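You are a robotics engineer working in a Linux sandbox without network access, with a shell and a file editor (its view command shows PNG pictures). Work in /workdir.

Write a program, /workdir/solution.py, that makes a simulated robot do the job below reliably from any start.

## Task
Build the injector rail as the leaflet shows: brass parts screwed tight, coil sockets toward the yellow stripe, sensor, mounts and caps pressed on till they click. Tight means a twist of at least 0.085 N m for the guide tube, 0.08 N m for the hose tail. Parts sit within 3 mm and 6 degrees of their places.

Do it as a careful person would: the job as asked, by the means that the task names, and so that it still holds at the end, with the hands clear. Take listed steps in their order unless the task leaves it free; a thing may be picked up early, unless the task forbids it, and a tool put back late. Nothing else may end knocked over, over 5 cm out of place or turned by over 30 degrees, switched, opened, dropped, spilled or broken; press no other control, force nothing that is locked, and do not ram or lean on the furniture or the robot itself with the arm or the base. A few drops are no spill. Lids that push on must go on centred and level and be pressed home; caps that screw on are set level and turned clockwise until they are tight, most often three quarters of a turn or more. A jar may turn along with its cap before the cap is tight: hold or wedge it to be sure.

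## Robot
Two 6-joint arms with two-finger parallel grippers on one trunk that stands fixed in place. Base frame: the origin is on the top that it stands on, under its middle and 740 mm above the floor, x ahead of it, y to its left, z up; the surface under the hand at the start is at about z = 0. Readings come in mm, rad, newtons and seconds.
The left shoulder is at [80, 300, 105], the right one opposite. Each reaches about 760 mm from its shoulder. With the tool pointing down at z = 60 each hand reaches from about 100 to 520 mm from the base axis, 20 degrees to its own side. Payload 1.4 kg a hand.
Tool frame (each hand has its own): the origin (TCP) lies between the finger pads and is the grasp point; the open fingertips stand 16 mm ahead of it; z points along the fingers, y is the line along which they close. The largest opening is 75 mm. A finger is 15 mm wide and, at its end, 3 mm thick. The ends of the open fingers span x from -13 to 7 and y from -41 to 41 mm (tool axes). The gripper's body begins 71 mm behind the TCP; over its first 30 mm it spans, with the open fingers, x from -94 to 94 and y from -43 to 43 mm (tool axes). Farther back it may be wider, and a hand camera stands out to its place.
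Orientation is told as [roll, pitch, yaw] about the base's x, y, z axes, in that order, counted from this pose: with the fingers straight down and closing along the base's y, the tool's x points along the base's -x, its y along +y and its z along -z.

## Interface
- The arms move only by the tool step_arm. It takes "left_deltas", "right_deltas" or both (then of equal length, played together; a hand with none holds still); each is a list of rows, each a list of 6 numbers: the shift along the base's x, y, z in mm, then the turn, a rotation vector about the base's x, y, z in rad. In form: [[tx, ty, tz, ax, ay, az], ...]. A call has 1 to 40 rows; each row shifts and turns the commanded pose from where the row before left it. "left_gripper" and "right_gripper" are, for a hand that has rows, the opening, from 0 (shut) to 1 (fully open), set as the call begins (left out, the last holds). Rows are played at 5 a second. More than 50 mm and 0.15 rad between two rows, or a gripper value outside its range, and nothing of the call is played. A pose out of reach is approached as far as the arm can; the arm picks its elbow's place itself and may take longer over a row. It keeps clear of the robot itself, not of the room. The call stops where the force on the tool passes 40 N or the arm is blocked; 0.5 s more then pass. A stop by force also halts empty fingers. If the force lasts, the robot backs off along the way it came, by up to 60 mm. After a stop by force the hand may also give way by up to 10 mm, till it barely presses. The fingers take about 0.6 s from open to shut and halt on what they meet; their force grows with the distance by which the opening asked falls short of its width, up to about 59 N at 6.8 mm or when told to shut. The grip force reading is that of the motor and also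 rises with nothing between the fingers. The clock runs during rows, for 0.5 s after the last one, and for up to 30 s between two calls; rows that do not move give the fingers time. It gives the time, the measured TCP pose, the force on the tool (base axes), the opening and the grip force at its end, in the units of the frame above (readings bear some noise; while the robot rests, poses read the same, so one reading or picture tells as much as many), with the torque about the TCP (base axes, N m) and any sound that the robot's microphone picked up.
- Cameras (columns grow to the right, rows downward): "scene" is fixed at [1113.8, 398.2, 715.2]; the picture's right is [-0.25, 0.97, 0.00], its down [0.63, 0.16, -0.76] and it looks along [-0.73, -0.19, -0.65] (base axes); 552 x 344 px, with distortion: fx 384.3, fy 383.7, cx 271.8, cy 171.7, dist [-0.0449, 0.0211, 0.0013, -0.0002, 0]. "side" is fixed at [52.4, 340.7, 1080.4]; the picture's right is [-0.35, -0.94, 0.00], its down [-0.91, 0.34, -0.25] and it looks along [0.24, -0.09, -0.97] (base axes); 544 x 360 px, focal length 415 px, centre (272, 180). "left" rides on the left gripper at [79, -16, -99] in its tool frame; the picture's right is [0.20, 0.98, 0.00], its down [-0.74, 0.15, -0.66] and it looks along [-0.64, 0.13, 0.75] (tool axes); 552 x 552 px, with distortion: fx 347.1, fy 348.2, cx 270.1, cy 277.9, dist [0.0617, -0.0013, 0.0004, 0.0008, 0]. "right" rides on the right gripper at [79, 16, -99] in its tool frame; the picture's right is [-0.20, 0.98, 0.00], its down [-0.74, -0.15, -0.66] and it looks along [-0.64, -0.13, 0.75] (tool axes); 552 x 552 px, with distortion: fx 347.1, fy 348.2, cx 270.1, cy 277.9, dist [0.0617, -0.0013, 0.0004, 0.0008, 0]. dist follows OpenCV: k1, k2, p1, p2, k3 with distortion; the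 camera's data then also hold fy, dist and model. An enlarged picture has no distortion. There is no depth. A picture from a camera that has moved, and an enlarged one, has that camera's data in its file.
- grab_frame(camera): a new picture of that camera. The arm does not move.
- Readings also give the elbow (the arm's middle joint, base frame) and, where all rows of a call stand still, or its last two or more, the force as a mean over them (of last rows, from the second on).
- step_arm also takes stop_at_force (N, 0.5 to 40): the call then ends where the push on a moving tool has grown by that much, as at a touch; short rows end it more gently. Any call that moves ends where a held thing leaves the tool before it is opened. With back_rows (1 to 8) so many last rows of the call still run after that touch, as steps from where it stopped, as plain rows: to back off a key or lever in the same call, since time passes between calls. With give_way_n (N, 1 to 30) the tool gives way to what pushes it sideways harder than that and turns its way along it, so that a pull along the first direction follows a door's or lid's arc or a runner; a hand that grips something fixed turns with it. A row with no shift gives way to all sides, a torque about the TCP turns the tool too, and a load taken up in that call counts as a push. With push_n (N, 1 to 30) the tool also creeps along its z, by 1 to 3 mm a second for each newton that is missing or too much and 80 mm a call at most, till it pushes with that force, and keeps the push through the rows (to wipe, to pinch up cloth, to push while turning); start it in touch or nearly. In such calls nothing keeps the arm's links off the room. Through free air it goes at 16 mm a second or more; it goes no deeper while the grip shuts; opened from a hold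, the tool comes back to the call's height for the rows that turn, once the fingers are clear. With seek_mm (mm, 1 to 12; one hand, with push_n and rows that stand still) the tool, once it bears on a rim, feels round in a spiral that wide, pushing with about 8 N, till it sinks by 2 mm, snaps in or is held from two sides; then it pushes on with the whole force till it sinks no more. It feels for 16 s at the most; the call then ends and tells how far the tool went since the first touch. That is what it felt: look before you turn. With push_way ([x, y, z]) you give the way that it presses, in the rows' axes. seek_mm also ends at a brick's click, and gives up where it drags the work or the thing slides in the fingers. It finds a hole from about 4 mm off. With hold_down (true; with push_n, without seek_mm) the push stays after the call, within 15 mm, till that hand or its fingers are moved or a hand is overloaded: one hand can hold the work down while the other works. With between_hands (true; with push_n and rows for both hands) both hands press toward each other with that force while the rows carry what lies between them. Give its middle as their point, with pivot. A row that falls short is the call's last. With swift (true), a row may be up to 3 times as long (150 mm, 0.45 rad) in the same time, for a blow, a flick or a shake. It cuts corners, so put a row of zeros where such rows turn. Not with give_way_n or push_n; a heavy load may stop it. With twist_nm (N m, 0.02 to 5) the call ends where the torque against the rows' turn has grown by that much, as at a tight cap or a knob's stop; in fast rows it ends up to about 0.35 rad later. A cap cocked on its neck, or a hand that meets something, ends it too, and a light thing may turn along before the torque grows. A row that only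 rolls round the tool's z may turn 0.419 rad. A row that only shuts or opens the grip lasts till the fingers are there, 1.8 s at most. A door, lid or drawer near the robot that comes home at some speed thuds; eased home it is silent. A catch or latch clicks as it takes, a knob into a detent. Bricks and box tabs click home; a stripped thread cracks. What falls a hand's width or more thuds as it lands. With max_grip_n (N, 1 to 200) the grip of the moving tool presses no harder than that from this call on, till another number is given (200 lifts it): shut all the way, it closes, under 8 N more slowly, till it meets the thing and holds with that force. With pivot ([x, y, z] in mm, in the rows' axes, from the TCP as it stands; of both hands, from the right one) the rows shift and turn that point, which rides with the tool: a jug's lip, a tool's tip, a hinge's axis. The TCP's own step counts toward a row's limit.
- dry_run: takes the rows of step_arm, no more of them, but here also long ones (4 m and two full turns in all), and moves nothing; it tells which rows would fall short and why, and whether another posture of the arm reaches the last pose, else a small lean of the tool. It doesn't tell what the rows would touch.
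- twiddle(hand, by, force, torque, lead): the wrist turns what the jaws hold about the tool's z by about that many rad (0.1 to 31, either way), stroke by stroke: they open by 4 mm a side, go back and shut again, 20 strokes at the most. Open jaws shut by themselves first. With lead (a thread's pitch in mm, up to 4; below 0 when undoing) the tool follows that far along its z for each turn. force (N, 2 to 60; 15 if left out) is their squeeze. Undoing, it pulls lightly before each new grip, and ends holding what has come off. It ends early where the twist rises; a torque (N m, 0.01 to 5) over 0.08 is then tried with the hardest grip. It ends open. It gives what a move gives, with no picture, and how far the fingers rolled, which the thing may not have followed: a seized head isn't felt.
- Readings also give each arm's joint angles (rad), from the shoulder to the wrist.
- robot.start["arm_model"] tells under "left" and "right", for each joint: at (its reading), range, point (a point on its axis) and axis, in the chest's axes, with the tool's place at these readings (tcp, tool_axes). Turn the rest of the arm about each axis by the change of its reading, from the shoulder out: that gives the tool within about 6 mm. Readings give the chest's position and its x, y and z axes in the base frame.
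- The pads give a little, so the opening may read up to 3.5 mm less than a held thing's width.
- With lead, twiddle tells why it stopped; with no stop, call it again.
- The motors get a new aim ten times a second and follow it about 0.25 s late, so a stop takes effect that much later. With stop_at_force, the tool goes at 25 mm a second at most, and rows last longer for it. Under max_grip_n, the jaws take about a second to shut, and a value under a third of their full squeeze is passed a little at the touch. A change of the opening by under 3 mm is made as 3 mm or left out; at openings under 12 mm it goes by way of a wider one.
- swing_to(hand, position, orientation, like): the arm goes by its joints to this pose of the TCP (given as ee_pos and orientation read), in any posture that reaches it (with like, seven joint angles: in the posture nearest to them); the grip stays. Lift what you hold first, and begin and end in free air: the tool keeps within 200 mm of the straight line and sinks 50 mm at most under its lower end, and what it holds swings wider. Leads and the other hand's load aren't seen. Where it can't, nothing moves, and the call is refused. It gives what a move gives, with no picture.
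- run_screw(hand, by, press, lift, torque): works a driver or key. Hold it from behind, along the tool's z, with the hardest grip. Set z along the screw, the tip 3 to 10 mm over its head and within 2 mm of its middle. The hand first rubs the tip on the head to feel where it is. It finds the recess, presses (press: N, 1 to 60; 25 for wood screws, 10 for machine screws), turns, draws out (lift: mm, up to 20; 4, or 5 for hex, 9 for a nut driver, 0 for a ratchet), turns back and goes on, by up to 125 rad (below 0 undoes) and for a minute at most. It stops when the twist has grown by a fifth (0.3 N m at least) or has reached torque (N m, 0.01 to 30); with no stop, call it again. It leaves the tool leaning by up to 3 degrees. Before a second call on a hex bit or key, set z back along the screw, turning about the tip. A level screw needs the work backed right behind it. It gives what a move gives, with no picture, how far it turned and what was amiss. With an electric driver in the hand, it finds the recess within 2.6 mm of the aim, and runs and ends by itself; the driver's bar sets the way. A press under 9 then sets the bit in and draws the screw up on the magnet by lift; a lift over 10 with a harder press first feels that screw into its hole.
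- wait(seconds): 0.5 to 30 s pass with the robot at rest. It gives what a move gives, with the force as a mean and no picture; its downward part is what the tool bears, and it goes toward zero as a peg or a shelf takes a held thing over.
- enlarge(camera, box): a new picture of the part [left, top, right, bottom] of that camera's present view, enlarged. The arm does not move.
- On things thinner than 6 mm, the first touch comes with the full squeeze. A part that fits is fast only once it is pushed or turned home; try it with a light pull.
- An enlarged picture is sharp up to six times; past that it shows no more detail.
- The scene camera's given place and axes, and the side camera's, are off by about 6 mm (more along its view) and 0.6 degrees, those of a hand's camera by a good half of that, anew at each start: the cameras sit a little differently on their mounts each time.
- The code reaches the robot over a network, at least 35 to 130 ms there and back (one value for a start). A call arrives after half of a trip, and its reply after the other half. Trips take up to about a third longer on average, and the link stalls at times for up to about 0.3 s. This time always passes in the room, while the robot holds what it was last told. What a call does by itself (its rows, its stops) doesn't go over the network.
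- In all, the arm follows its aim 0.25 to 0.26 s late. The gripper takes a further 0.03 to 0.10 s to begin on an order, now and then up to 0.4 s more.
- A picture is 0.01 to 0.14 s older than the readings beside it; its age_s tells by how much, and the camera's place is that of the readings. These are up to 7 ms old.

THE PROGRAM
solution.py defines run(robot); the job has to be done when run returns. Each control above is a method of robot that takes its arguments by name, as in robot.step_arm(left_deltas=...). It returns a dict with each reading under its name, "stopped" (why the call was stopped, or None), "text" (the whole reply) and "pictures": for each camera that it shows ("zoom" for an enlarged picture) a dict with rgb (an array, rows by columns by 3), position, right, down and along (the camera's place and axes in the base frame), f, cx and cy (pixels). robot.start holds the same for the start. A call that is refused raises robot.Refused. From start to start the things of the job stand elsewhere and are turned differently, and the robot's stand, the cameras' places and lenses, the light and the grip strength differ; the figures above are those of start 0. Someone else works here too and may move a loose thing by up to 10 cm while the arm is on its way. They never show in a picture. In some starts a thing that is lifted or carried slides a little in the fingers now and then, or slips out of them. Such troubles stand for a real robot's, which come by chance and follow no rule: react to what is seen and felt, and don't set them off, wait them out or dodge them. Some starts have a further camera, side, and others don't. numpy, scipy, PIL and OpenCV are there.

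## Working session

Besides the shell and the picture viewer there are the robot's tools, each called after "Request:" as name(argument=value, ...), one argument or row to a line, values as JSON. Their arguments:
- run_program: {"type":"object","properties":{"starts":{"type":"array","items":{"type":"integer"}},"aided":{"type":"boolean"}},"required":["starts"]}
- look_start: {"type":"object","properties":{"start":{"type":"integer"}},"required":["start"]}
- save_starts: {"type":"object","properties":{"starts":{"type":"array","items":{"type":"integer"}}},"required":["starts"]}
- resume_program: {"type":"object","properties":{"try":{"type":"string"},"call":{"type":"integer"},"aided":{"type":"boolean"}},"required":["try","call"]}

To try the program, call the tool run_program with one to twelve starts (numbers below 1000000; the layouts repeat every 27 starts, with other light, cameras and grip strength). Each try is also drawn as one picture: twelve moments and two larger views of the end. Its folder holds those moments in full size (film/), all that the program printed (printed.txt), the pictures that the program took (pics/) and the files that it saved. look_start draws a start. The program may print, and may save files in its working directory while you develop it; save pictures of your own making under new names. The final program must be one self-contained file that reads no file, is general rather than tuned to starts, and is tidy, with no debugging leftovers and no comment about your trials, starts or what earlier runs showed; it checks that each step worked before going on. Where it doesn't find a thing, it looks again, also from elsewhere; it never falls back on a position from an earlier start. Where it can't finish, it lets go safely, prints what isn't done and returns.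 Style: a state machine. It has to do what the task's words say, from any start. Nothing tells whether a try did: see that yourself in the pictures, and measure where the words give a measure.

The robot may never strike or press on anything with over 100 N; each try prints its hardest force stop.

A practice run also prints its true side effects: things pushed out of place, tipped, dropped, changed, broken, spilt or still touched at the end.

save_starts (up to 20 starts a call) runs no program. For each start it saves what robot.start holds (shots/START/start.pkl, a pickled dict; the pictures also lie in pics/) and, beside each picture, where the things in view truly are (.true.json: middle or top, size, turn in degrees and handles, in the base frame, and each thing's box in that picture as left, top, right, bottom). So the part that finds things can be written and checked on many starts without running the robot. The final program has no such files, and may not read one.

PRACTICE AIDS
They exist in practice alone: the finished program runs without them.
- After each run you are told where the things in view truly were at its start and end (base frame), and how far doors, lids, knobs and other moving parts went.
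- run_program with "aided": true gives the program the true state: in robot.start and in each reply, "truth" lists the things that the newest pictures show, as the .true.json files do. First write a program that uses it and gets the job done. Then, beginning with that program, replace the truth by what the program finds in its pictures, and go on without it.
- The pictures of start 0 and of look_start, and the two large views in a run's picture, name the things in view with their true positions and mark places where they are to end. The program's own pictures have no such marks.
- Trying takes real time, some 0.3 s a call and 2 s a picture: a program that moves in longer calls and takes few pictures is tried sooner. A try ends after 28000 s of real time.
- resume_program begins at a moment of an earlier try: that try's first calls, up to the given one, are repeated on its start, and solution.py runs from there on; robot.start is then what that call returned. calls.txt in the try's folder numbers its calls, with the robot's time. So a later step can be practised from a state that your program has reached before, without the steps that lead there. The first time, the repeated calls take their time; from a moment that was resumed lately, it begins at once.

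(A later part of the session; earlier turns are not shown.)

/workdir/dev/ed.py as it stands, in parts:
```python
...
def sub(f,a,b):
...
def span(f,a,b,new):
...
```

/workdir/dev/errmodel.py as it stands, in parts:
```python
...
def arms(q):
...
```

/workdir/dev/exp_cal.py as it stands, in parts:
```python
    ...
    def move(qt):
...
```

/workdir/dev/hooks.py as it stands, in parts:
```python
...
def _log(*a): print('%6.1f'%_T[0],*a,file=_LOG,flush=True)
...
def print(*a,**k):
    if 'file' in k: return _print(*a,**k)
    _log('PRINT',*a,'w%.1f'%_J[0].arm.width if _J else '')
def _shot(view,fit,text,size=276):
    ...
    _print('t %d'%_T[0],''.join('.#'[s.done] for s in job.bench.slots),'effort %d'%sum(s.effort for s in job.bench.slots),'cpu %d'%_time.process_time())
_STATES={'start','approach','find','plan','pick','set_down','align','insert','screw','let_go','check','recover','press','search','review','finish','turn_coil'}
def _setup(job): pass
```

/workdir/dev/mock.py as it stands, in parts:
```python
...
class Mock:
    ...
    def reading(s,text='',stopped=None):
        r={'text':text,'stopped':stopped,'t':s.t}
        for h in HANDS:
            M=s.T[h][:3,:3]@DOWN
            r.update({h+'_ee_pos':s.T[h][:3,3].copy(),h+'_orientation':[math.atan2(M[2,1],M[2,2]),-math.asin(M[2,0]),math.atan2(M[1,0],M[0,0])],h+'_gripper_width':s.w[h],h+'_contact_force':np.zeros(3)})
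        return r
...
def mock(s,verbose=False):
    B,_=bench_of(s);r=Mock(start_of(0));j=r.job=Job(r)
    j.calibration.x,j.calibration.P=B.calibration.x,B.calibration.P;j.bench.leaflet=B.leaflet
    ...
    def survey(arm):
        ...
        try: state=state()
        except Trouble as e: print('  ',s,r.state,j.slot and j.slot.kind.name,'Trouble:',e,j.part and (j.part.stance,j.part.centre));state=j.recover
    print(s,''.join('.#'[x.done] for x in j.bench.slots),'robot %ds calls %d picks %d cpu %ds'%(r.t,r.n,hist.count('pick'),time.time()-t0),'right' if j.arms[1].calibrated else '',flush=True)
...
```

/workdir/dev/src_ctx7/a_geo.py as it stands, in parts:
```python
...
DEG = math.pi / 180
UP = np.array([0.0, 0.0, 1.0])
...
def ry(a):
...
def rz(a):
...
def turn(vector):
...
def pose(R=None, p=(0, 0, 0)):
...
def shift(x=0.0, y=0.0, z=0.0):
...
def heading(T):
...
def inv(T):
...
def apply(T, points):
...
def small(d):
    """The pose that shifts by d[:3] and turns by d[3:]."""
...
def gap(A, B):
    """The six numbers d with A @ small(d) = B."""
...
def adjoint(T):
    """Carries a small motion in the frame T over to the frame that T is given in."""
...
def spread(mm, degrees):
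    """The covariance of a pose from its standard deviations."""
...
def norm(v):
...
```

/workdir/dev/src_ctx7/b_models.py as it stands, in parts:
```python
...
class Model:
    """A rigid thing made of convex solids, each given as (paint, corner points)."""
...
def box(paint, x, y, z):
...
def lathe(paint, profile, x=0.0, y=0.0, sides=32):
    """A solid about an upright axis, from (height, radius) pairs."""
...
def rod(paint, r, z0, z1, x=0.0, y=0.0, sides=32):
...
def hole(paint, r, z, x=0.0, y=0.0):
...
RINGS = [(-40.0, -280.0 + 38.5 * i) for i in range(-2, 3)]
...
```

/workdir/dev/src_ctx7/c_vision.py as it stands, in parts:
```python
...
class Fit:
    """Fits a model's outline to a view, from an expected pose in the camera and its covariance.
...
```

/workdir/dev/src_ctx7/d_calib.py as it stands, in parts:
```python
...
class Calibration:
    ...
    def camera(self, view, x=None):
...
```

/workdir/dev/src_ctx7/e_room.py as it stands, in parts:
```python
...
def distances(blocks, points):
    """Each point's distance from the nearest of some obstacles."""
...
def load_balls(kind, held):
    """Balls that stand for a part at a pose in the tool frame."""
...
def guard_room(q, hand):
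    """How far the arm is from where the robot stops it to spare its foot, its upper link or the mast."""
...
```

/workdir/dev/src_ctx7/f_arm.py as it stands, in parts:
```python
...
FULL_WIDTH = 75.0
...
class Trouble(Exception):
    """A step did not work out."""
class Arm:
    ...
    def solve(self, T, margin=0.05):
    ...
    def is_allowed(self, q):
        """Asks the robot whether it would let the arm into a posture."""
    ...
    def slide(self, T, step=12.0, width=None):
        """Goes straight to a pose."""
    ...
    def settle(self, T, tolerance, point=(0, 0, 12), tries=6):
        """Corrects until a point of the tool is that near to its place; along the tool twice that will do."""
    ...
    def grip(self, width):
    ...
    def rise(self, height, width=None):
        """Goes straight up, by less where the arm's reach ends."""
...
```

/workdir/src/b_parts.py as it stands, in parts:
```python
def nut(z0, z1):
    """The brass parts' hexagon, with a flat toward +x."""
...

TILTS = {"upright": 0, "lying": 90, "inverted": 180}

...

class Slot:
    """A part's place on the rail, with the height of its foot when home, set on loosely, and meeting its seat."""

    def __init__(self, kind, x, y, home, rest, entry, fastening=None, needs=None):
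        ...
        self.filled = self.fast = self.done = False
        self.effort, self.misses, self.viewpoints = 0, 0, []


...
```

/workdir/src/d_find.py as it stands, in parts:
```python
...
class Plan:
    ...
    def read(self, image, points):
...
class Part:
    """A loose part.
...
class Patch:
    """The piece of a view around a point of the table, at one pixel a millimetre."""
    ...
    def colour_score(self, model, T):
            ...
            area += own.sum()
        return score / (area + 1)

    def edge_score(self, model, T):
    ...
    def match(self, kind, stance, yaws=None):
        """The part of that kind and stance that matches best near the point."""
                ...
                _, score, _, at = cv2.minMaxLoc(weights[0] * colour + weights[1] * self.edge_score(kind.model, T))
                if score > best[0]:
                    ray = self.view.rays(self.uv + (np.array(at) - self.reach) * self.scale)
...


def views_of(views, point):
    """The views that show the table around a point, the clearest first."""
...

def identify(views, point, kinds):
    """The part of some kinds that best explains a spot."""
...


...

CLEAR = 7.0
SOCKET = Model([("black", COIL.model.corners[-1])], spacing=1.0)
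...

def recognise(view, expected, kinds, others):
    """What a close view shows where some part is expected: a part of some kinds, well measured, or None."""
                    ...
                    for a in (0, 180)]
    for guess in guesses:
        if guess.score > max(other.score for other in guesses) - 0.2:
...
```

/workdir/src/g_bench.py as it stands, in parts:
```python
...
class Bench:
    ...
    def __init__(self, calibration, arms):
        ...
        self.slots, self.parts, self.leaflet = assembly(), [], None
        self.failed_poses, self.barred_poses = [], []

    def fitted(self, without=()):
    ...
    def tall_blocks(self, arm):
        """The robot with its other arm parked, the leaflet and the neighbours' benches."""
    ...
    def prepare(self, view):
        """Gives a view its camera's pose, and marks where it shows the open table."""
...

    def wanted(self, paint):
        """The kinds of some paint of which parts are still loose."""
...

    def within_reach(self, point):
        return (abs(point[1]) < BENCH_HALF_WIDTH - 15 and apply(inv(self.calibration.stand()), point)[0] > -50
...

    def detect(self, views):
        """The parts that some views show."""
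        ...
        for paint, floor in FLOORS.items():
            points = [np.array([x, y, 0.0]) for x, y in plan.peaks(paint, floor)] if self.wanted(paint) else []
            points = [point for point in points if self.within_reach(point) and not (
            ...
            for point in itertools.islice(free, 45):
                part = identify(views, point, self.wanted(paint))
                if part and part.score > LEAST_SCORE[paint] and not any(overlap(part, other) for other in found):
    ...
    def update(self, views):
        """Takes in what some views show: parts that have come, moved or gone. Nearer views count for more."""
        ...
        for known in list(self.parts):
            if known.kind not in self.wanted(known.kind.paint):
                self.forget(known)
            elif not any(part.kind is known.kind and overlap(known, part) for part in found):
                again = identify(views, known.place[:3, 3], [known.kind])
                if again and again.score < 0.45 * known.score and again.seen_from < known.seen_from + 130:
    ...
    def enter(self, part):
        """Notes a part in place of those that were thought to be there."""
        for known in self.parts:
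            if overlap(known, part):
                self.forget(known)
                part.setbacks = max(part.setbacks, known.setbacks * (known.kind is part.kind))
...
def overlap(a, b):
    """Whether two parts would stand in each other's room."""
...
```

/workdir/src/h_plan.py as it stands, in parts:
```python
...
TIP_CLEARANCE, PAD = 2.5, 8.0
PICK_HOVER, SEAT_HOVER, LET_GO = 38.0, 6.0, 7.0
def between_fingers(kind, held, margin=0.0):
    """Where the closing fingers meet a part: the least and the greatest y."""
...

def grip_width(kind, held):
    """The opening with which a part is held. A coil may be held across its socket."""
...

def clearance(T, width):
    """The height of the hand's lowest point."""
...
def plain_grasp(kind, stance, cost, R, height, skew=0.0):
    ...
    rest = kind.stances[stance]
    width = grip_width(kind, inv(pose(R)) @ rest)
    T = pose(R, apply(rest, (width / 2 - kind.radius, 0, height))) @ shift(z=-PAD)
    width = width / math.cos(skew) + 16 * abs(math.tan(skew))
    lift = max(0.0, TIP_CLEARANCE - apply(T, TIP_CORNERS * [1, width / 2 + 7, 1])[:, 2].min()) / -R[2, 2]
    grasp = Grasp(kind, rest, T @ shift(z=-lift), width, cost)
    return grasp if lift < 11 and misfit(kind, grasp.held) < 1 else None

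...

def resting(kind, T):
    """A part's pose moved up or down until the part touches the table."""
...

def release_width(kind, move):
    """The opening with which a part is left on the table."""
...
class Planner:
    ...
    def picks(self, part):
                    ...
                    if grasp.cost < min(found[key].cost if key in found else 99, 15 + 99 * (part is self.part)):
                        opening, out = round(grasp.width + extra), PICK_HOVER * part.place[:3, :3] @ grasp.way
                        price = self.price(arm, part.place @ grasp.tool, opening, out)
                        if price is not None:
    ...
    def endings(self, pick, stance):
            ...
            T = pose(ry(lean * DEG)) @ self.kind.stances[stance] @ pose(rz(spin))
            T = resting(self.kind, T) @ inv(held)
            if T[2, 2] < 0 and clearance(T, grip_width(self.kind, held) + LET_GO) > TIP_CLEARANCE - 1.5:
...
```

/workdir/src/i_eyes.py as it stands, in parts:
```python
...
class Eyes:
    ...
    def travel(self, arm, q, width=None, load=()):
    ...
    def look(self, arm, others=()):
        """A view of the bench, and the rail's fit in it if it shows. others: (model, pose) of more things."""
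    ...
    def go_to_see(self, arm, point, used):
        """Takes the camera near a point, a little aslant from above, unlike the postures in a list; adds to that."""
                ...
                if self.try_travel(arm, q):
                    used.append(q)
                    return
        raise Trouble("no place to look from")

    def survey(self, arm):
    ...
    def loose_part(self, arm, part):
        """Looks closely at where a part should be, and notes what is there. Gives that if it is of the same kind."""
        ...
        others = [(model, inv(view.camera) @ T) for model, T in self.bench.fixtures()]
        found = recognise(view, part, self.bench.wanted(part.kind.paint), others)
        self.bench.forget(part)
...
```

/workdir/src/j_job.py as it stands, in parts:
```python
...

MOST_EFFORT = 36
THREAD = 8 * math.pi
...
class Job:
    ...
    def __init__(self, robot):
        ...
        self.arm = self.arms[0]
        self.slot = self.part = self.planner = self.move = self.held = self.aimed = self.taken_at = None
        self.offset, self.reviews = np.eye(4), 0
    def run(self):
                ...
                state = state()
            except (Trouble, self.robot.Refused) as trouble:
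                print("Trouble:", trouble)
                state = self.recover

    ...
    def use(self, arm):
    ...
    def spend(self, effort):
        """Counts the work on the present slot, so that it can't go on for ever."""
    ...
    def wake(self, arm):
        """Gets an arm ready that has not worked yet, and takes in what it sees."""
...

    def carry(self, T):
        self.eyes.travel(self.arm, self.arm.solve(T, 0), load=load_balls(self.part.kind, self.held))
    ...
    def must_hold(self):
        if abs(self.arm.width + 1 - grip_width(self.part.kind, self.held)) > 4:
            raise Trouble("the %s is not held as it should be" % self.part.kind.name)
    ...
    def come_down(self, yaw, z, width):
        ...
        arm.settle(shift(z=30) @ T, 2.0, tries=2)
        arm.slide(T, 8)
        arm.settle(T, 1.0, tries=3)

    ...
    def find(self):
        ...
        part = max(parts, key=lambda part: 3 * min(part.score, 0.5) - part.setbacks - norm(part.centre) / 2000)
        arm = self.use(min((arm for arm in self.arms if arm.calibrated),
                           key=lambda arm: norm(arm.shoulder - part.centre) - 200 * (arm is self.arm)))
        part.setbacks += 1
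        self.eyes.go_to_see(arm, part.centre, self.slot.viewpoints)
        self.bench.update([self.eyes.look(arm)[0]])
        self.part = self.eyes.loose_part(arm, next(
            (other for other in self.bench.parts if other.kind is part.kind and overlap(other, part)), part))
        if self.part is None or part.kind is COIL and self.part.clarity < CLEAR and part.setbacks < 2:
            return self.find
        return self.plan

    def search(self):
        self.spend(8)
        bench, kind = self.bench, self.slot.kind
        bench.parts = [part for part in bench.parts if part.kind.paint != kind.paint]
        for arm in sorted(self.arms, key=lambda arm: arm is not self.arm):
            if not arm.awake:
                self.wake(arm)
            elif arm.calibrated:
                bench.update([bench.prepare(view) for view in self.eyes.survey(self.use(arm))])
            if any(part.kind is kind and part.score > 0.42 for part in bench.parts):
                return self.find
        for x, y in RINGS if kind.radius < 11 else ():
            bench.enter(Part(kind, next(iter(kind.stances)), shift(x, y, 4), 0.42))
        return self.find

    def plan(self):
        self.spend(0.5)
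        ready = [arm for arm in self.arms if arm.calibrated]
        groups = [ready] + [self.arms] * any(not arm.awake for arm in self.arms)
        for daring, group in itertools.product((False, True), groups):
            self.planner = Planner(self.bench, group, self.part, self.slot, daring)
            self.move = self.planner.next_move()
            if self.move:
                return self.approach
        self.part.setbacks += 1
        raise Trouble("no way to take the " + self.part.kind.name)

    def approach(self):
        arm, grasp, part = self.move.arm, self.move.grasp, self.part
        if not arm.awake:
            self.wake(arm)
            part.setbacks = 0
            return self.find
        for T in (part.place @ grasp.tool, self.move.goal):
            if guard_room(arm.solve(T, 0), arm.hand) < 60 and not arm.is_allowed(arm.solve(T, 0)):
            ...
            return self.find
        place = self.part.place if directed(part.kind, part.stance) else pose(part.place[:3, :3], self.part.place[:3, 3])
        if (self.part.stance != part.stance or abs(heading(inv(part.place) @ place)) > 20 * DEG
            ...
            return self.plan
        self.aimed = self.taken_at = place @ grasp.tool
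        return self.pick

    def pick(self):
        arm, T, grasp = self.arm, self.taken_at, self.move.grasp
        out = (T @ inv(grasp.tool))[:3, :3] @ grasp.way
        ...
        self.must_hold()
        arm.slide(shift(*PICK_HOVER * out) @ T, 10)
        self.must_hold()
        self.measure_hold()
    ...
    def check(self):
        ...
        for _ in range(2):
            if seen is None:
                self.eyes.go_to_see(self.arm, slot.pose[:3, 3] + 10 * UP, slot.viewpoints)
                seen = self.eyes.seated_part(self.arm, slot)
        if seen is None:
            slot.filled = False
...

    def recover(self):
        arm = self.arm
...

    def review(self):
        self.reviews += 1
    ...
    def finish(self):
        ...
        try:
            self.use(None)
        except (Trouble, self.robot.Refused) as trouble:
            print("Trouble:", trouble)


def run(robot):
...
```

View /tmp/a.png

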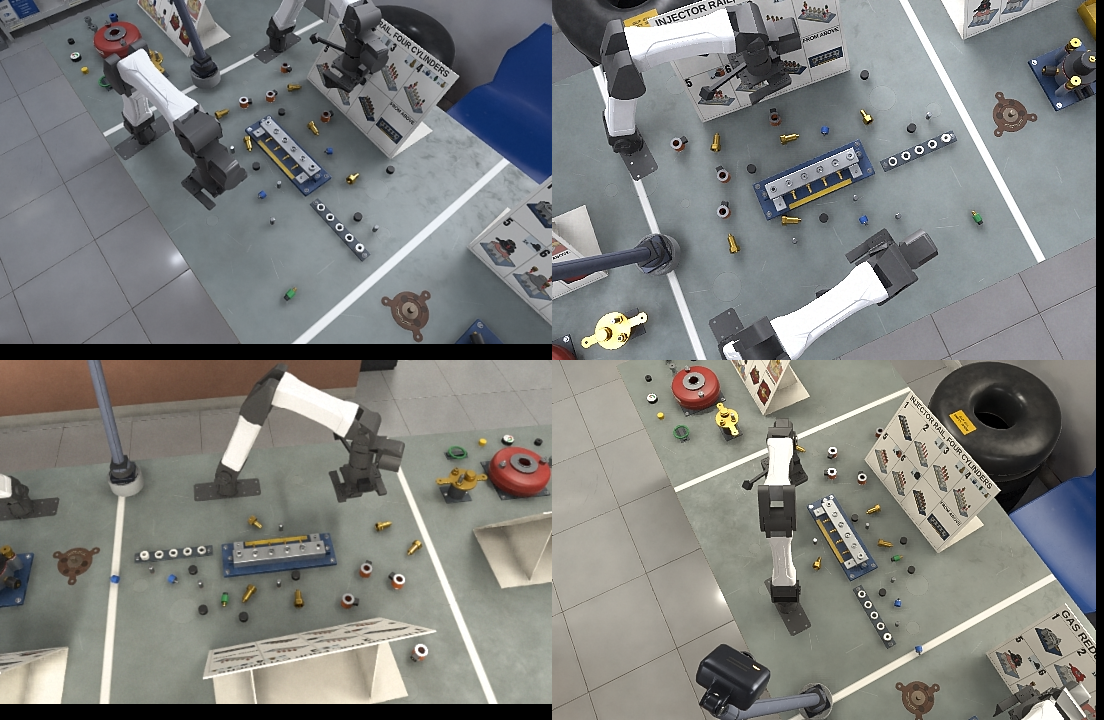

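```bash
cd /workdir && grep -n '"lying"\|"inverted"\|\.stances' src/*.py | grep -v "^src/b_parts" | cut -c1-170; sed -n 1,200p src/d_calib.py
```

```text
src/d_find.py:89:    return stance == "lying" or kind is COIL
src/d_find.py:101:        self.pose = place @ kind.stances[stance]
src/d_find.py:163:        poses = [self.to_camera @ pose(rz(yaw), self.point) @ kind.stances[stance] for yaw in yaws]
src/d_find.py:194:        for stance in kind.stances:
src/d_find.py:196:            yaws = heading(first.place) + np.array([-8, 0, 8] if stance == "lying" else [0]) * DEG
src/d_find.py:200:            first.score = np.mean(scores) - (0.0 if stance == next(iter(kind.stances)) else 0.1)
src/d_find.py:207:    stance = part.kind.stances[part.stance]
src/d_find.py:245:    guesses = [patch.match(kind, stance) for kind in kinds for stance in kind.stances]
src/d_find.py:246:    if expected.stance == "lying":
src/d_find.py:247:        guesses += [patch.match(expected.kind, "lying", heading(expected.place) + np.arange(a - 24, a + 25, 8) * DEG)
src/h_plan.py:54:    rest = kind.stances[stance]
src/h_plan.py:66:    if stance == "lying":
src/h_plan.py:90:GRASPS = {(kind, stance): grasps_for(kind, stance) for kind in KINDS for stance in kind.stances}
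src/h_plan.py:96:    kind, rest = part.kind, part.kind.stances[part.stance]
src/h_plan.py:238:        rolls = (0, 180, 12, -12, 168, -168) if stance == "lying" else (0,)
src/h_plan.py:241:            T = pose(ry(lean * DEG)) @ self.kind.stances[stance] @ pose(rz(spin))
src/h_plan.py:283:            for stance, spot in itertools.product(self.kind.stances, spots):
src/h_plan.py:284:                if stance != "inverted" or self.part.stance == stance:
src/h_plan.py:294:        moves, last_stance = [], "lying" if self.kind is SENSOR else "upright"
src/j_job.py:197:            bench.enter(Part(kind, next(iter(kind.stances)), shift(x, y, 4), 0.42))
# --------------------------------------------------------------- calibration

CAMERA_NOISE = spread(0.7, 0.3)


def stated_mount(reading, hand):
    picture = reading["pictures"][hand]
    u, _, v = np.linalg.svd(np.array([picture["right"], picture["down"], picture["along"]], float).T)
    return inv(read_pose(reading, hand)) @ pose(u @ v, picture["position"])


def gravity_load(q, hand):
    """How the arm's weight bears on each joint, as lever arms in units of 100 mm."""
    joints, T = skeleton(q, hand)
    weight, out = apply(T, (-44, 0, -100)), np.array([math.cos(q[0]), math.sin(q[0]), 0])
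    yaw_axis = rz(q[0]) @ ry(q[1] + q[2] + q[3])[:, 0]
    levers = [(weight - joint) @ out for joint in joints[:3]]
    return np.array([0, *levers, np.cross(weight - joints[3], UP) @ yaw_axis, 0]) / 100


class Calibration:
    """A Kalman filter for each arm's errors and for the rail's place. It gives poses in the rail's frame."""

    # Joint offsets, camera mount, sag of the joints under the arm's weight, shift and lean of the arm's base.
    PER_ARM = np.concatenate([np.array([1.5, 1.5, 1.5, 2.5, 2.5, 3.0]) * DEG, [2.5] * 3, [0.4 * DEG] * 3,
                              np.array([0.15, 0.15, 0.4, 0.4]) * DEG, [4.0, 4.0, 3.0], [0.5 * DEG] * 2])

    def __init__(self, start):
        self.stated = {hand: stated_mount(start, hand) for hand in HANDS}
        self.sigma = np.concatenate([self.PER_ARM, self.PER_ARM, [20, 20, 6 * DEG]])
        self.reset((0, 0, 0))

    def reset(self, rail):
        self.x, self.P = np.concatenate([np.zeros(len(self.sigma) - 3), rail]), np.diag(self.sigma ** 2)

    def span(self, hand):
        first = HANDS.index(hand) * len(self.PER_ARM)
        return slice(first, first + len(self.PER_ARM))

    def joint_error(self, hand, q, x=None):
        own = (self.x if x is None else x)[self.span(hand)]
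        return own[:6] + np.concatenate([[0], own[12:16], [0]]) * gravity_load(q, hand)

    def stand(self, x=None):
        """The robot's base frame."""
        return inv(flat(*(self.x if x is None else x)[-3:]))

    def base(self, hand, x=None):
        """The frame in which an arm's kinematics hold."""
        own = (self.x if x is None else x)[self.span(hand)]
        return self.stand(x) @ shift(*arm_base(hand)) @ small([*own[16:21], 0]) @ shift(*-arm_base(hand))

    def tool(self, hand, q, x=None):
        return self.base(hand, x) @ forward(q + self.joint_error(hand, q, x), hand)

    def mount(self, hand, x=None):
        return self.stated[hand] @ small((self.x if x is None else x)[self.span(hand)][6:12])

    def camera(self, view, x=None):
        return self.tool(view.hand, view.q, x) @ self.mount(view.hand, x)

    def expect(self, view):
        """The pose at which a view should show the rail, its derivative by the state, and its covariance."""
        T, n = inv(self.camera(view)), len(self.x)
        J = np.zeros((6, n))
        for i in [*range(n)[self.span(view.hand)], n - 3, n - 2, n - 1]:
            J[:, i] = gap(T, inv(self.camera(view, self.x + 1e-5 * np.eye(n)[i]))) / 1e-5
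        A = adjoint(inv(T))
        return T, J, J @ self.P @ J.T + A @ CAMERA_NOISE @ A.T

    def absorb(self, J, fit):
        step, self.P = absorb(self.P, J, fit)
        self.x = self.x + step


def rail_pattern(draw):
    """What the rail's blue and yellow should look like; draw(x0, x1, half length, z) gives a mask."""
    stripe, plate = draw(-48, -35.5, 85, 12), draw(-49, 49, 149, 10)
    metal = np.maximum(draw(-9, 30, 120, 36), draw(-9, 30, 120, 14))
    blue = np.clip(plate - metal - stripe, 0, 1)
    return blue - 0.5 * (draw(-62, 62, 165, 10) - blue), 3 * stripe - 0.5 * draw(-62, 30, 110, 12)


def rail_colours(view):
    return [np.clip(3 * tint(paint, view.logs) - 1.4, -0.4, 1) * view.valid for paint in ("blue", "yellow")]


def to_level(camera, rays, z):
    """Where rays of a camera meet a level plane; rays that don't point down end far away."""
    rays = rays @ camera[:3, :3].T
    return camera[:3, 3] + rays * (camera[2, 3] - z) / np.maximum(-rays[..., 2:], 0.02)


def rail_guesses(views, calibration):
    """Places (x, y, yaw) where a yellow stripe of the right size lies on blue, the likeliest first."""
    guesses = []
    rim = [(x, y, 12) for x in (-30, 42) for y in range(-80, 81, 20)] + [(x, y, 12) for x in (-25, 25) for y in (-140, 140)]
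    for view in views:
        camera = calibration.camera(view)
        yellow = np.uint8((tint("yellow", view.logs) > 0.6) & view.valid)
        for contour in cv2.findContours(yellow, cv2.RETR_EXTERNAL, cv2.CHAIN_APPROX_NONE)[0]:
            points = to_level(camera, view.rays(contour[:, 0]), 12)
            centre, (length, width), degrees = cv2.minAreaRect(np.float32(points[:, :2]))
            if not (135 < max(length, width) < 205 and min(length, width) < 45):
                continue
            for yaw in (degrees + 90 * (length > width) + np.array([0, 180])) * DEG:
                place = flat(*centre, yaw) @ shift(41.6)
                uv = view.pixels(apply(inv(camera) @ place, rim))
                blue = np.mean(tint("blue", sample(view.logs, uv[None])[0]) * view.sees(uv))
                guesses.append((blue - abs(max(length, width) - 170) / 200, (*place[:2, 3], wrap(yaw))))
    return [place for score, place in sorted(guesses, reverse=True) if score > 0.1]


def align_rail(view, T, reach):
    """Turns the camera so that the rail's colours, expected at T, match the picture's."""
    size, pad = (view.size[0] // 4, view.size[1] // 4), math.ceil(reach / 4)
    images = [cv2.resize(np.float32(c), size, interpolation=cv2.INTER_AREA) for c in rail_colours(view)]
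    best = (-np.inf, T)
    for roll in np.arange(-3, 4) * min(2.2 * DEG, reach / view.f / 4):
        rolled = pose(rz(roll)) @ T

        def draw(x0, x1, length, z):
            mask = np.zeros((size[1] + 2 * pad, size[0] + 2 * pad), np.float32)
            points = apply(rolled, [(x, y, z) for x in (x0, x1) for y in np.linspace(-length, length, 12)])
            points = points[points[:, 2] > 20]
            if len(points) > 2:
                uv = (view.pixels(points) - 1.5) / 4 + pad
                cv2.fillConvexPoly(mask, cv2.convexHull(np.int32(uv * 8)), 1, shift=3)
            return mask
        score = sum(cv2.matchTemplate(p, image, cv2.TM_CCORR) for p, image in zip(rail_pattern(draw), images))
        _, top, _, (u, v) = cv2.minMaxLoc(score)
        if top > best[0]:
            best = (top, pose(turn(np.array([v - pad, pad - u, 0]) * 4 / view.f)) @ rolled)
    return best[1]


def pixel_doubt(view, T, covariance, points):
    """The largest standard deviation, in pixels, of some points of a model at T."""
    place = apply(T, points)
    shown = (place[:, 2] > 25) & view.sees(view.pixels(place))
    doubt = 0.0
    for p, there in zip(np.array(points, float)[shown], place[shown]):
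        J = T[:3, :3] @ np.column_stack([np.eye(3), np.cross(np.eye(3), p).T])
        J = (J[:2] - np.outer(there[:2] / there[2], J[2])) * view.f / there[2]
        doubt = max(doubt, math.sqrt(np.linalg.eigvalsh(J @ covariance @ J.T)[-1]))
    return doubt


RAIL_MARKS = [(x, y, 20) for x in (-42, 10, 45) for y in (-140, -70, 0, 70, 140)]


def sight_rail(view, calibration, others=()):
    """Fits the rail in a view and learns from it. others lists (model, pose in the camera)."""
    T, J, S = calibration.expect(view)
    doubt, scale = pixel_doubt(view, T, S, RAIL_MARKS), view.f / max(norm(T[:3, 3]), 120)
    rough = doubt > 3.5 * scale
    if rail_marks_shown(view, calibration) < (8 if rough else 3):
        return None
    first = align_rail(view, T, min(3 * doubt, 70)) if rough else T
    fit = Fit(view, RAIL, T, S, 10 * scale if rough else 2.5 * doubt + 2, others, first)
    if fit.support < 0.45 or fit.surprise > 6 or fit.length < 60:
        return None
    calibration.absorb(J, fit)
    return fit


def rail_marks_shown(view, calibration):
    place = apply(inv(calibration.camera(view)), RAIL_MARKS)
    return int((view.sees(view.pixels(place)) & (place[:, 2] > 25)).sum())


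def find_rail(views, calibration):
    """Finds the rail in the views and calibrates on it."""
    calibration.reset((0, 0, 0))
    for guess in rail_guesses(views, calibration)[:8]:
        calibration.reset(guess)
        ordered = sorted(views, key=lambda view: -rail_marks_shown(view, calibration))
        fits = [sight_rail(view, calibration) for view in ordered]
        if sum(fit.length for fit in fits if fit is not None and fit.support > 0.6) > 250:
            return True
    calibration.reset((0, 0, 0))
    return False
```

```bash
cd /workdir && cat > /tmp/e.py <<'EOF'
exec(open('dev/ed.py').read())
span('b_parts.py','TILTS = {','class Slot:','''LYING = ("lying", "rolled")


class Kind:
    """A sort of part. Its frame has the origin in its foot and z along its axis.

    radius and body: the radius and the ends of the section that the fingers take; grips: the best heights on it;
    stances: how it can rest, with the tilt of its axis; rare: the stances that it has only after a fall;
    roll: how far it is rolled to one side or the other when lying; gloss: faces that may mirror the lamps.
    """

    def __init__(self, name, paint, solids, radius, body, grips, stances, rare=(), roll=0, gloss=()):
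        self.name, self.paint, self.model = name, paint, Model(solids)
        self.looks = [self.model, Model([*solids, *gloss])] if gloss else [self.model]
        self.radius, self.body, self.grips, self.rare = radius, body, grips, rare
        self.length, self.skin = self.model.points[:, 2].max(), self.model.samples[:, :3]
        self.stances = {}
        for stance, tilt in stances.items():
            T = pose(ry(tilt * DEG) @ rz({"lying": roll, "rolled": -roll}.get(stance, 0) * DEG))
            self.stances[stance] = self.resting(T @ shift(z=-self.length / 2))

    def resting(self, T):
        """A pose moved up or down until the part touches the table."""
        return shift(z=-apply(T, self.model.points)[:, 2].min()) @ T


PLUNGER = Kind("plunger", "steel",
               [lathe("steel", [(2.4, 6), (25, 6), (25.8, 5.2)]), rod("red", 5.9, 0, 2.4), hole("shine", 5.2, 25.8)],
               6, (0, 25.8), (19, 22), {"upright": 0, "lying": 90, "inverted": 180})
TUBE = Kind("guide tube", "brass",
            [nut(0, 11.8), lathe("brass", [(11.8, 8.5), (38.8, 8.5), (40.2, 7.1)]),
             lathe("brass", [(40.2, 3.5), (47.2, 3.5), (48, 2.7)])],
            8.5, (11.8, 39.5), (30, 33), {"lying": 97.3, "upright": 0})
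TAIL = Kind("hose tail", "brass", [nut(0, 14.3), lathe("brass", [(14.3, 5.3), (22, 6.3), (33, 6.3), (40, 5)])],
            6.3, (14.3, 39), (29, 32), {"lying": 104, "upright": 0})
SENSOR = Kind("sensor", "green",
              [lathe("brass", [(0, 3.3), (0.7, 4), (10.8, 4)]), rod("green", 9, 10.8, 29.3),
               rod("black", 6.5, 29.3, 37)],
              9, (10.8, 29.3), (22,), {"lying": 90, "inverted": 180})
MOUNT = Kind("mount", "blue",
             [lathe("blue", [(0, 10), (14, 10), (15, 9)]), rod("steel", 8.9, 15, 15.8), rod("steel", 2.4, 15.8, 25)],
             10, (0, 15.8), (11, 14), {"lying": 90, "upright": 0})
COIL = Kind("coil", "orange",
            [rod("steel", 15, 0, 1.6), rod("orange", 14.9, 1.6, 25.2), rod("steel", 15, 25.2, 26.8),
             hole("orange", 8.7, 0), hole("orange", 8.7, 26.8), box("black", (12, 27), (-7.8, 7.8), (10.2, 23))],
            15, (0, 26.8), (20, 23), {"upright": 0, "lying": 90, "rolled": 90, "inverted": 180},
            rare=("lying", "rolled", "inverted"), roll=74)
CAP = Kind("cap", "black", [lathe("black", [(0, 11.5), (14, 11.5), (15, 10.5)])],
           11.5, (0, 15), (11.5, 14), {"upright": 0, "lying": 90, "inverted": 180},
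           rare=("lying", "inverted"), gloss=[hole("shine", 10.5, 15), hole("shine", 11.4, 0)])
KINDS = (PLUNGER, TUBE, TAIL, SENSOR, MOUNT, COIL, CAP)


''')
span('h_plan.py','def resting(kind, T):','def release_width','')
sub('h_plan.py','T = resting(self.kind, T) @ inv(held)','T = self.kind.resting(T) @ inv(held)')
span('h_plan.py','def grip_width(','def clearance(','''def across_socket(kind, held):
    return kind is COIL and abs(held[1, 0]) > 0.95


def on_nut(kind, held):
    return kind.paint == "brass" and np.ptp(between_fingers(kind, held, -4.0)) > 22.5


def grip_width(kind, held):
    """The opening with which a part is held."""
    return 42.0 if across_socket(kind, held) else 25.5 if on_nut(kind, held) else 2 * kind.radius


def centred(kind, held):
    """A part's pose in the tool's frame after the closing fingers have centred and squared it."""
    axis = held[:3, 2]
    point = apply(held, (0, 0, -(held[:3, 3] - [0, 0, PAD]) @ axis))
    hinge = np.cross(axis, axis * [1, 0, 1])
    square = turn(hinge / (norm(hinge) + 1e-9) * math.asin(abs(axis[1])))
    held = pose(square, point * [1, 0, 1]) @ shift(*-point) @ held
    return held @ pose(rz(math.atan(held[1, 1] / held[1, 0]))) @ shift(-6) if across_socket(kind, held) else held


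def misfit(kind, held):
    """By how much the fingers may close on something else than the section that they should take."""
    spans = np.array([np.ptp(between_fingers(kind, held, margin)) for margin in (-1.0, 1.0)])
    return 0.0 if on_nut(kind, held) else np.abs(spans - grip_width(kind, held)).max()


''')
sub('h_plan.py','''    width = grip_width(kind, inv(pose(R)) @ rest)
    T = pose(R, apply(rest, (width / 2 - kind.radius, 0, height))) @ shift(z=-PAD)
    width = width / math.cos(skew) + 16 * abs(math.tan(skew))
''','''    aside = 6 * across_socket(kind, inv(pose(R)) @ rest)
    T = pose(R, apply(rest, (aside, 0, height))) @ shift(z=-PAD)
    width = 2 * (kind.radius + aside) / math.cos(skew) + 16 * abs(math.tan(skew))
''')
sub('h_plan.py','if lift < 11 and misfit(kind, grasp.held) < 1 else None','if lift < 11 and misfit(kind, grasp.held) < 1 and not on_nut(kind, grasp.held) else None')
sub('h_plan.py','''    if stance == "lying":
        for spin''','''    if stance in LYING:
        for spin''')
sub('h_plan.py','''if stance == "lying" else (0,)''','''if stance in LYING and self.kind is not COIL else (0,)''')
sub('h_plan.py','''                if stance != "inverted" or self.part.stance == stance:
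''','''                if self.part.stance in (stance, *self.kind.rare) or stance not in ("inverted", *self.kind.rare):
''')
sub('h_plan.py','''            if self.kind is not COIL or''','''XX''') if False else None
sub('h_plan.py','''                        opening, out = round(grasp.width + extra), PICK_HOVER * part.place[:3, :3] @ grasp.way
''','''                        opening = min(round(grasp.width + extra), FULL_WIDTH)
                        out = PICK_HOVER * part.place[:3, :3] @ grasp.way
''')
# finding
sub('d_find.py','return stance == "lying" or kind is COIL','return stance in LYING or kind is COIL')
span('d_find.py','        poses = [self.to_camera @ pose(rz(yaw), self.point)','                if score > best[0]:','''        options = [(yaw, model, self.to_camera @ pose(rz(yaw), self.point) @ kind.stances[stance])
                   for yaw in yaws for model in kind.looks]
        colours = [self.colour_score(model, T) for _, model, T in options]
        top = max(colour.max() for colour in colours)
        weights, best = (0.25, 0.85) if kind is PLUNGER else (0.6, 0.45), (-1.0, pose(p=self.point))
        for (yaw, model, T), colour in zip(options, colours):
            if kind is PLUNGER or colour.max() > max(0.1, top - 0.15):
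                _, score, _, at = cv2.minMaxLoc(weights[0] * colour + weights[1] * self.edge_score(model, T))
''')
sub('d_find.py','        return score / (area + 1)\n','        return score / (area + 1) if "red" in model.paints else score / max(area, 200)\n')
span('d_find.py','def identify(','CLEAR = 7.0','''def identify(views, point, guises):
    """The part that best explains a spot, of some guises, each a kind and a stance."""
    views, found = views_of(views, point)[:3], []
    for leading in views:
        patch = Patch(leading, point, 20 if guises[0][0].length > 26 else 12)
        for kind, stance in guises:
            first = patch.match(kind, stance)
            yaws = heading(first.place) + np.array([-8, 0, 8] if stance in LYING else [0]) * DEG
            scores = [first.score] + [max(0.0, Patch(view, first.place[:3, 3], 6).match(kind, stance, yaws).score)
                                      for view in views if view is not leading and first.score > 0.2]
            first.score = np.mean(scores) - (0.0 if stance == next(iter(kind.stances)) else 0.1)
            found.append(first)
        if kind is PLUNGER or max(part.score for part in found) > 0.5:
            break
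    return max(found, key=lambda part: part.score, default=None)


def refine(view, part, others=(), degrees=8):
    """Fits a part's outline where it rests. Its score is then the share of the outline found."""
    stance = part.kind.stances[part.stance]
    A, reach = adjoint(inv(stance)), 2.5 * view.f / norm(part.centre - view.camera[:3, 3])
    fits = [Fit(view, model, inv(view.camera) @ part.pose, A @ spread((3, 3, 1.3), (0.6, 0.6, degrees)) @ A.T,
                reach, others) for model in part.kind.looks]
    fit = max(fits, key=lambda fit: fit.support)
    place = view.camera @ fit.pose @ inv(stance)
    return Part(part.kind, part.stance, pose(rz(heading(place)), place[:3, 3]), fit.support)


''')
span('d_find.py','def recognise(','    for guess in guesses:','''def recognise(view, expected, guises, others):
    """What a close view shows where some part is expected: a part of some guises, well measured, or None."""
    patch, best = Patch(view, expected.place[:3, 3], 18), (0.0, None)
    guesses = [patch.match(*guise) for guise in guises]
    guesses.append(Patch(view, expected.place[:3, 3], 4).match(expected.kind, expected.stance))
    if expected.stance in LYING:
        guesses += [patch.match(expected.kind, expected.stance, heading(expected.place) + np.arange(-24, 25, 8) * DEG + a)
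                    for a in (0, math.pi)]
''')
span('g_bench.py','    def wanted(','    def within_reach','''    def guises(self, paint):
        """The kinds and stances in which loose parts of some paint may still be found."""
        return [(kind, stance) for kind in KINDS for stance in kind.stances
                if kind.paint == paint and (stance not in kind.rare or kind in self.fallen)
                and any(slot.kind is kind and not slot.filled for slot in self.slots)]

''')
sub('g_bench.py','if self.wanted(paint) else []','if self.guises(paint) else []')
sub('g_bench.py','identify(views, point, self.wanted(paint))','identify(views, point, self.guises(paint))')
sub('g_bench.py','''            if known.kind not in self.wanted(known.kind.paint):
''','''            guises = [guise for guise in self.guises(known.kind.paint) if guise[0] is known.kind]
            if not guises:
''')
sub('g_bench.py','identify(views, known.place[:3, 3], [known.kind])','identify(views, known.place[:3, 3], guises)')
sub('g_bench.py','        self.failed_poses, self.barred_poses = [], []\n','        self.failed_poses, self.barred_poses, self.dismissed, self.fallen = [], [], [], set()\n')
sub('g_bench.py','''        """Notes a part in place of those that were thought to be there."""
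''','''        """Notes a part in place of those that were thought to be there."""
        mistakes = sum(other.kind is part.kind and norm(other.centre - part.centre) < 16 for other in self.dismissed)
        part.setbacks = max(part.setbacks, 2 * mistakes)
''')
sub('i_eyes.py','self.bench.wanted(part.kind.paint)','self.bench.guises(part.kind.paint)')
sub('i_eyes.py','''                    used.append(q)
                    return
        raise Trouble("no place to look from")
''','''                    used.append(q)
                    return True
        return False
''')
# job
sub('b_parts.py','self.effort, self.misses, self.viewpoints = 0, 0, []','self.effort, self.misses, self.searches, self.viewpoints = 0, 0, 0, []')
sub('j_job.py','MOST_EFFORT = 36','MOST_EFFORT = 60')
sub('j_job.py','''            except (Trouble, self.robot.Refused) as trouble:
                print("Trouble:", trouble)
                state = self.recover''','''            except Exception as trouble:
                print("Trouble:", trouble)
                state = {self.put_back: self.back_off, self.back_off: self.get_bearings, self.finish: None}.get(
                    state, self.put_back)''')
sub('j_job.py','grip_width(self.part.kind, self.held)) > 4','grip_width(self.part.kind, self.move.grasp.held)) > 4')
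sub('j_job.py','self.aimed = self.taken_at = None','self.aimed = self.taken_at = self.hover = None')
sub('j_job.py','    def carry(self, T):','''    def inspect(self, point):
        """Looks at a place from near by, with the arm that suits best. Gives whether that could be done."""
        for arm in sorted(self.arms, key=lambda arm: norm(arm.shoulder - point) - 200 * (arm is self.arm)):
            if arm.calibrated and self.eyes.go_to_see(self.use(arm), point, self.slot.viewpoints):
                self.bench.update([self.eyes.look(arm)[0]])
                return True
        return False

    def has_lead(self):
        return any(part.kind is self.slot.kind and part.score > 0.42 and part.setbacks < 2 for part in self.bench.parts)

    def carry(self, T):''')
span('j_job.py','        arm = self.use(min((arm for arm in self.arms if arm.calibrated),','    def plan(self):','''        part.setbacks += 1
        if not self.inspect(part.centre):
            part.setbacks += 2
            return self.find
        part = next((other for other in self.bench.parts if other.kind is part.kind and overlap(other, part)), part)
        self.part = self.eyes.loose_part(self.arm, part)
        if self.part is None:
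            self.bench.dismissed.append(part)
            return self.find
        return self.find if part.kind is COIL and self.part.clarity < CLEAR and part.setbacks < 2 else self.plan

    def search(self):
        self.spend(5)
        bench, kind = self.bench, self.slot.kind
        bench.parts = [part for part in bench.parts if part.kind.paint != kind.paint]
        bench.fallen.add(kind)
        self.slot.searches += 1
        if self.slot.searches % 2 == 0:
            return self.comb
        if self.slot.searches > 1:
            bench.dismissed = bench.dismissed[1::2]
        for arm in sorted(self.arms, key=lambda arm: arm is not self.arm):
            if not arm.awake:
                self.wake(arm)
            elif arm.calibrated:
                bench.update([bench.prepare(view) for view in self.eyes.survey(self.use(arm))])
            if self.has_lead():
                return self.find
        for x, y in RINGS if kind.radius < 11 else ():
            bench.enter(Part(kind, next(iter(kind.stances)), shift(x, y, 4), 0.42))
        return self.find

    def comb(self):
        spots = self.slot.unseen or self.bench.lookouts()
        while spots and not self.has_lead():
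            spots.sort(key=lambda spot: -norm(spot - self.arm.pose[:3, 3]))
            self.inspect(spots.pop())
        self.slot.unseen = spots
        return self.find

''')
sub('b_parts.py','self.effort, self.misses, self.searches, self.viewpoints = 0, 0, 0, []','self.effort = self.misses = self.searches = 0\n        self.viewpoints, self.unseen = [], []')
sub('g_bench.py','    def detect(self, views):','''    def lookouts(self):
        """Places all over the bench, so that close views of them show all of it."""
        points = np.array([(x, y, 10.0) for x in range(-260, 401, 150) for y in range(-425, 426, 170)])
        room = distances(self.tall_blocks(self.arms[0]), points)
        return [point for point in points[room > 10] if self.within_reach(point)]

    def detect(self, views):''')
span('j_job.py','        for T in (part.place @ grasp.tool, self.move.goal):','        place = self.part.place if directed','''        self.aimed, out = part.place @ grasp.tool, shift(*PICK_HOVER * part.place[:3, :3] @ grasp.way)
        for T, there in ((self.aimed, self.aimed), (self.aimed, out @ self.aimed), (self.move.goal, self.move.goal)):
            if guard_room(arm.solve(there, 0), arm.hand) < 60 and not arm.is_allowed(arm.solve(there, 0)):
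                self.bench.barred_poses.append(T)
                return self.plan
        self.eyes.travel(self.use(arm), arm.solve(out @ self.aimed, 0), self.move.opening)
        self.part = self.eyes.loose_part(arm, part)
        if self.part is None:
            self.bench.failed_poses.append(self.aimed)
            return self.find if self.inspect(part.centre) else self.search
''')
sub('j_job.py','''        self.aimed = self.taken_at = place @ grasp.tool
''','''        self.aimed = self.taken_at = place @ grasp.tool
        self.hover = out @ self.taken_at
''')
span('j_job.py','        arm, T, grasp = self.arm, self.taken_at, self.move.grasp','        arm.slide(T, 8)\n        if arm.settle','''        arm, T = self.arm, self.taken_at
        near = T @ small(0.75 * gap(T, self.hover))
        arm.slide(near)
        arm.settle(near, 2.0, tries=2)
''')
sub('j_job.py','        arm.slide(shift(*PICK_HOVER * out) @ T, 10)\n','        arm.slide(self.hover, 10)\n')
sub('j_job.py','''            if seen is None:
                self.eyes.go_to_see(self.arm, slot.pose[:3, 3] + 10 * UP, slot.viewpoints)
                seen =''','''            if seen is None and self.inspect(slot.pose[:3, 3] + 10 * UP):
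                seen =''')
sub('j_job.py','''        if seen is None:
            slot.filled = False
''','''        if seen is None:
            slot.filled = False
            self.bench.fallen.add(slot.kind)
''')
span('j_job.py','    def recover(self):','    def review(self):','''    def put_back(self):
        arm = self.arm
        if self.slot is not None:
            self.slot.effort += 2
        if self.aimed is not None:
            self.bench.failed_poses.append(self.aimed)
        if self.held is not None:
            self.bench.fallen.add(self.part.kind)
            if arm.width > 4:
                if norm((arm.pose - self.taken_at)[:3, 3]) > PICK_HOVER + 15:
                    arm.rise(20)
                    self.eyes.travel(arm, arm.solve(self.hover, 0), load=load_balls(self.part.kind, self.held))
                arm.slide(self.taken_at, 6)
        return self.back_off

    def back_off(self):
        arm = self.arm
        if self.held is not None:
            self.bench.enter(self.part)
        self.held = self.aimed = None
        if arm.reading[arm.hand + "_gripper_force"] > 5 and arm.width > 4:
            arm.grip(min(arm.width + 12, FULL_WIDTH))
        if self.hover is not None and norm((arm.pose - self.taken_at)[:3, 3]) < PICK_HOVER - 10:
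            arm.slide(self.hover, 10)
        elif arm.pose[2, 3] < 130:
            arm.rise(35)
        return self.get_bearings

''')
sub('j_job.py','''        try:
            self.use(None)
        except (Trouble, self.robot.Refused) as trouble:
            print("Trouble:", trouble)
''','''        self.use(None)
''')
sub('/workdir/dev/hooks.py',"'recover'","'put_back','back_off','comb'")
sub('/workdir/dev/hooks.py',"    _log('PRINT',*a,","    if isinstance(a[-1],Exception) and not isinstance(a[-1],Trouble): _log('PRINT BUG',_tb.format_exc()[-900:])\n    _log('PRINT',*a,")
sub('/workdir/dev/mock.py',"state=j.recover","state=j.put_back")
sub('/workdir/dev/mock.py',"h+'_contact_force':np.zeros(3)","h+'_contact_force':np.zeros(3),h+'_gripper_force':20")
EOF
python3 /tmp/e.py;  (OMP_NUM_THREADS=1 timeout 560 python3 dev/mock.py 13 4 3 21 > /tmp/m1.txt 2>&1 &  OMP_NUM_THREADS=1 timeout 560 python3 dev/mkbench.py 019 021 > /tmp/m2.txt 2>&1; wait); cut -c1-450 /tmp/m1.txt /tmp/m2.txt | grep -v "detour\|Not done" | tail -40; python3 dev/missed.py
```

```text
4 ###############.###. robot 1829s calls 742 picks 30 cpu 57s right
   3 plan plunger Trouble: no way to take the plunger ('upright', array([  40.78, -341.9 ,   12.93]))
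   3 plan plunger Trouble: no way to take the plunger ('upright', array([  40.78, -341.9 ,   12.93]))
   3 search plunger Trouble: too many attempts at the plunger None
   3 screw guide tube Trouble: no room over the guide tube ('upright', array([-200.,   20.,   24.]))
   3 screw guide tube Trouble: no room over the guide tube ('upright', array([-200.,   20.,   24.]))
   3 screw guide tube Trouble: no room over the guide tube ('upright', array([-200.,   20.,   24.]))
   3 screw guide tube Trouble: no room over the guide tube ('upright', array([-200.,   20.,   24.]))
   3 screw guide tube Trouble: no room over the guide tube ('upright', array([-200.,   20.,   24.]))
   3 screw guide tube Trouble: no room over the guide tube ('upright', array([-200.,   20.,   24.]))
   3 screw guide tube Trouble: no room over the guide tube ('upright', array([-200.,   20.,   24.]))
   3 screw guide tube Trouble: too many attempts at the guide tube ('upright', array([-200.,   20.,   24.]))
   3 screw guide tube Trouble: no room over the guide tube ('upright', array([-140.,  120.,   24.]))
   3 screw guide tube Trouble: no room over the guide tube ('upright', array([-140.,  120.,   24.]))
   3 screw guide tube Trouble: no room over the guide tube ('upright', array([-140.,  120.,   24.]))
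   3 screw guide tube Trouble: no room over the guide tube ('upright', array([-140.,  120.,   24.]))
   3 screw guide tube Trouble: no room over the guide tube ('upright', array([-140.,  120.,   24.]))
   3 screw guide tube Trouble: no room over the guide tube ('upright', array([-140.,  120.,   24.]))
   3 screw guide tube Trouble: no room over the guide tube ('upright', array([-140.,  120.,   24.]))
   3 screw guide tube Trouble: too many attempts at the guide tube ('upright', array([-140.,  120.,   24.]))
   3 screw guide tube Trouble: too many attempts at the guide tube ('upright', array([-80., 300.,  24.]))
   3 press mount Trouble: no room over the mount ('upright', array([-200. ,   20. ,   12.5]))
   3 press mount Trouble: no room over the mount ('upright', array([-200. ,   20. ,   12.5]))
   3 press mount Trouble: no room over the mount ('upright', array([-200. ,   20. ,   12.5]))
   3 press mount Trouble: no room over the mount ('upright', array([-200. ,   20. ,   12.5]))
   3 press mount Trouble: no room over the mount ('upright', array([-200. ,   20. ,   12.5]))
   3 press mount Trouble: no room over the mount ('upright', array([-200. ,   20. ,   12.5]))
   3 press mount Trouble: no room over the mount ('upright', array([-200. ,   20. ,   12.5]))
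   3 press mount Trouble: too many attempts at the mount ('upright', array([-200. ,   20. ,   12.5]))
   3 press sensor Trouble: no room over the sensor ('lying', array([-200.,  -20.,    9.]))
   3 press sensor Trouble: no room over the sensor ('lying', array([-200.,  -20.,    9.]))
   3 press sensor Trouble: no room over the sensor ('lying', array([-200.,  -20.,    9.]))
   3 press sensor Trouble: no room over the sensor ('lying', array([-200.,  -20.,    9.]))
   3 press sensor Trouble: no room over the sensor ('lying', array([-200.,  -20.,    9.]))
   3 press sensor Trouble: no room over the sensor ('lying', array([-200.,  -20.,    9.]))
   3 press sensor Trouble: no room over the sensor ('lying', array([-200.,  -20.,    9.]))
   3 press sensor Trouble: too many attempts at the sensor ('lying', array([-200.,  -20.,    9.]))
3 ###......#.#........ robot 2515s calls 1725 picks 21 cpu 53s right
21 #################### robot 1335s calls 620 picks 30 cpu 24s 
0 3411245 25; 1 3411244 22; 10 3411244 22; 11 4411245 22; 12 4411244 20; 13 4411244 21; 14 4411244 21; 5 4311244 21; 6 4411244 20; 7 4411235 21; 8 2411245 24; 9 3411244 22; 15 4411244 21; 16 4411244 22; 17 5411245 23; 18 4411244 22; 19 4411244 21; 20 4411244 22; 21 4411244 22; 22 4411244 22; 23 4411244 20; 24 3411246 23; 25 4431244 23; 26 4411244 20; 
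0 16 plunger(-213,-174)[('plunger', 0.38)]
1 16 plunger(-166,-403)[('plunger', 0.41)]
5 16 guide tube(-275,235)[]
7 16 coil(25,304)[('coil', 0.38)]
8 16 plunger(-173,-340)[('plunger', 0.36)] plunger(-104,-148)[('plunger', 0.31)]
9 16 plunger(-190,-334)[('plunger', 0.37)]
10 16 plunger(-70,84)[('plunger', 0.32)]
24 16 plunger(16,-266)[('plunger', 0.38)]
25 16 coil(-177,302)[] coil(97,92)[] coil(54,433)[] guide tube(338,234)[]
```

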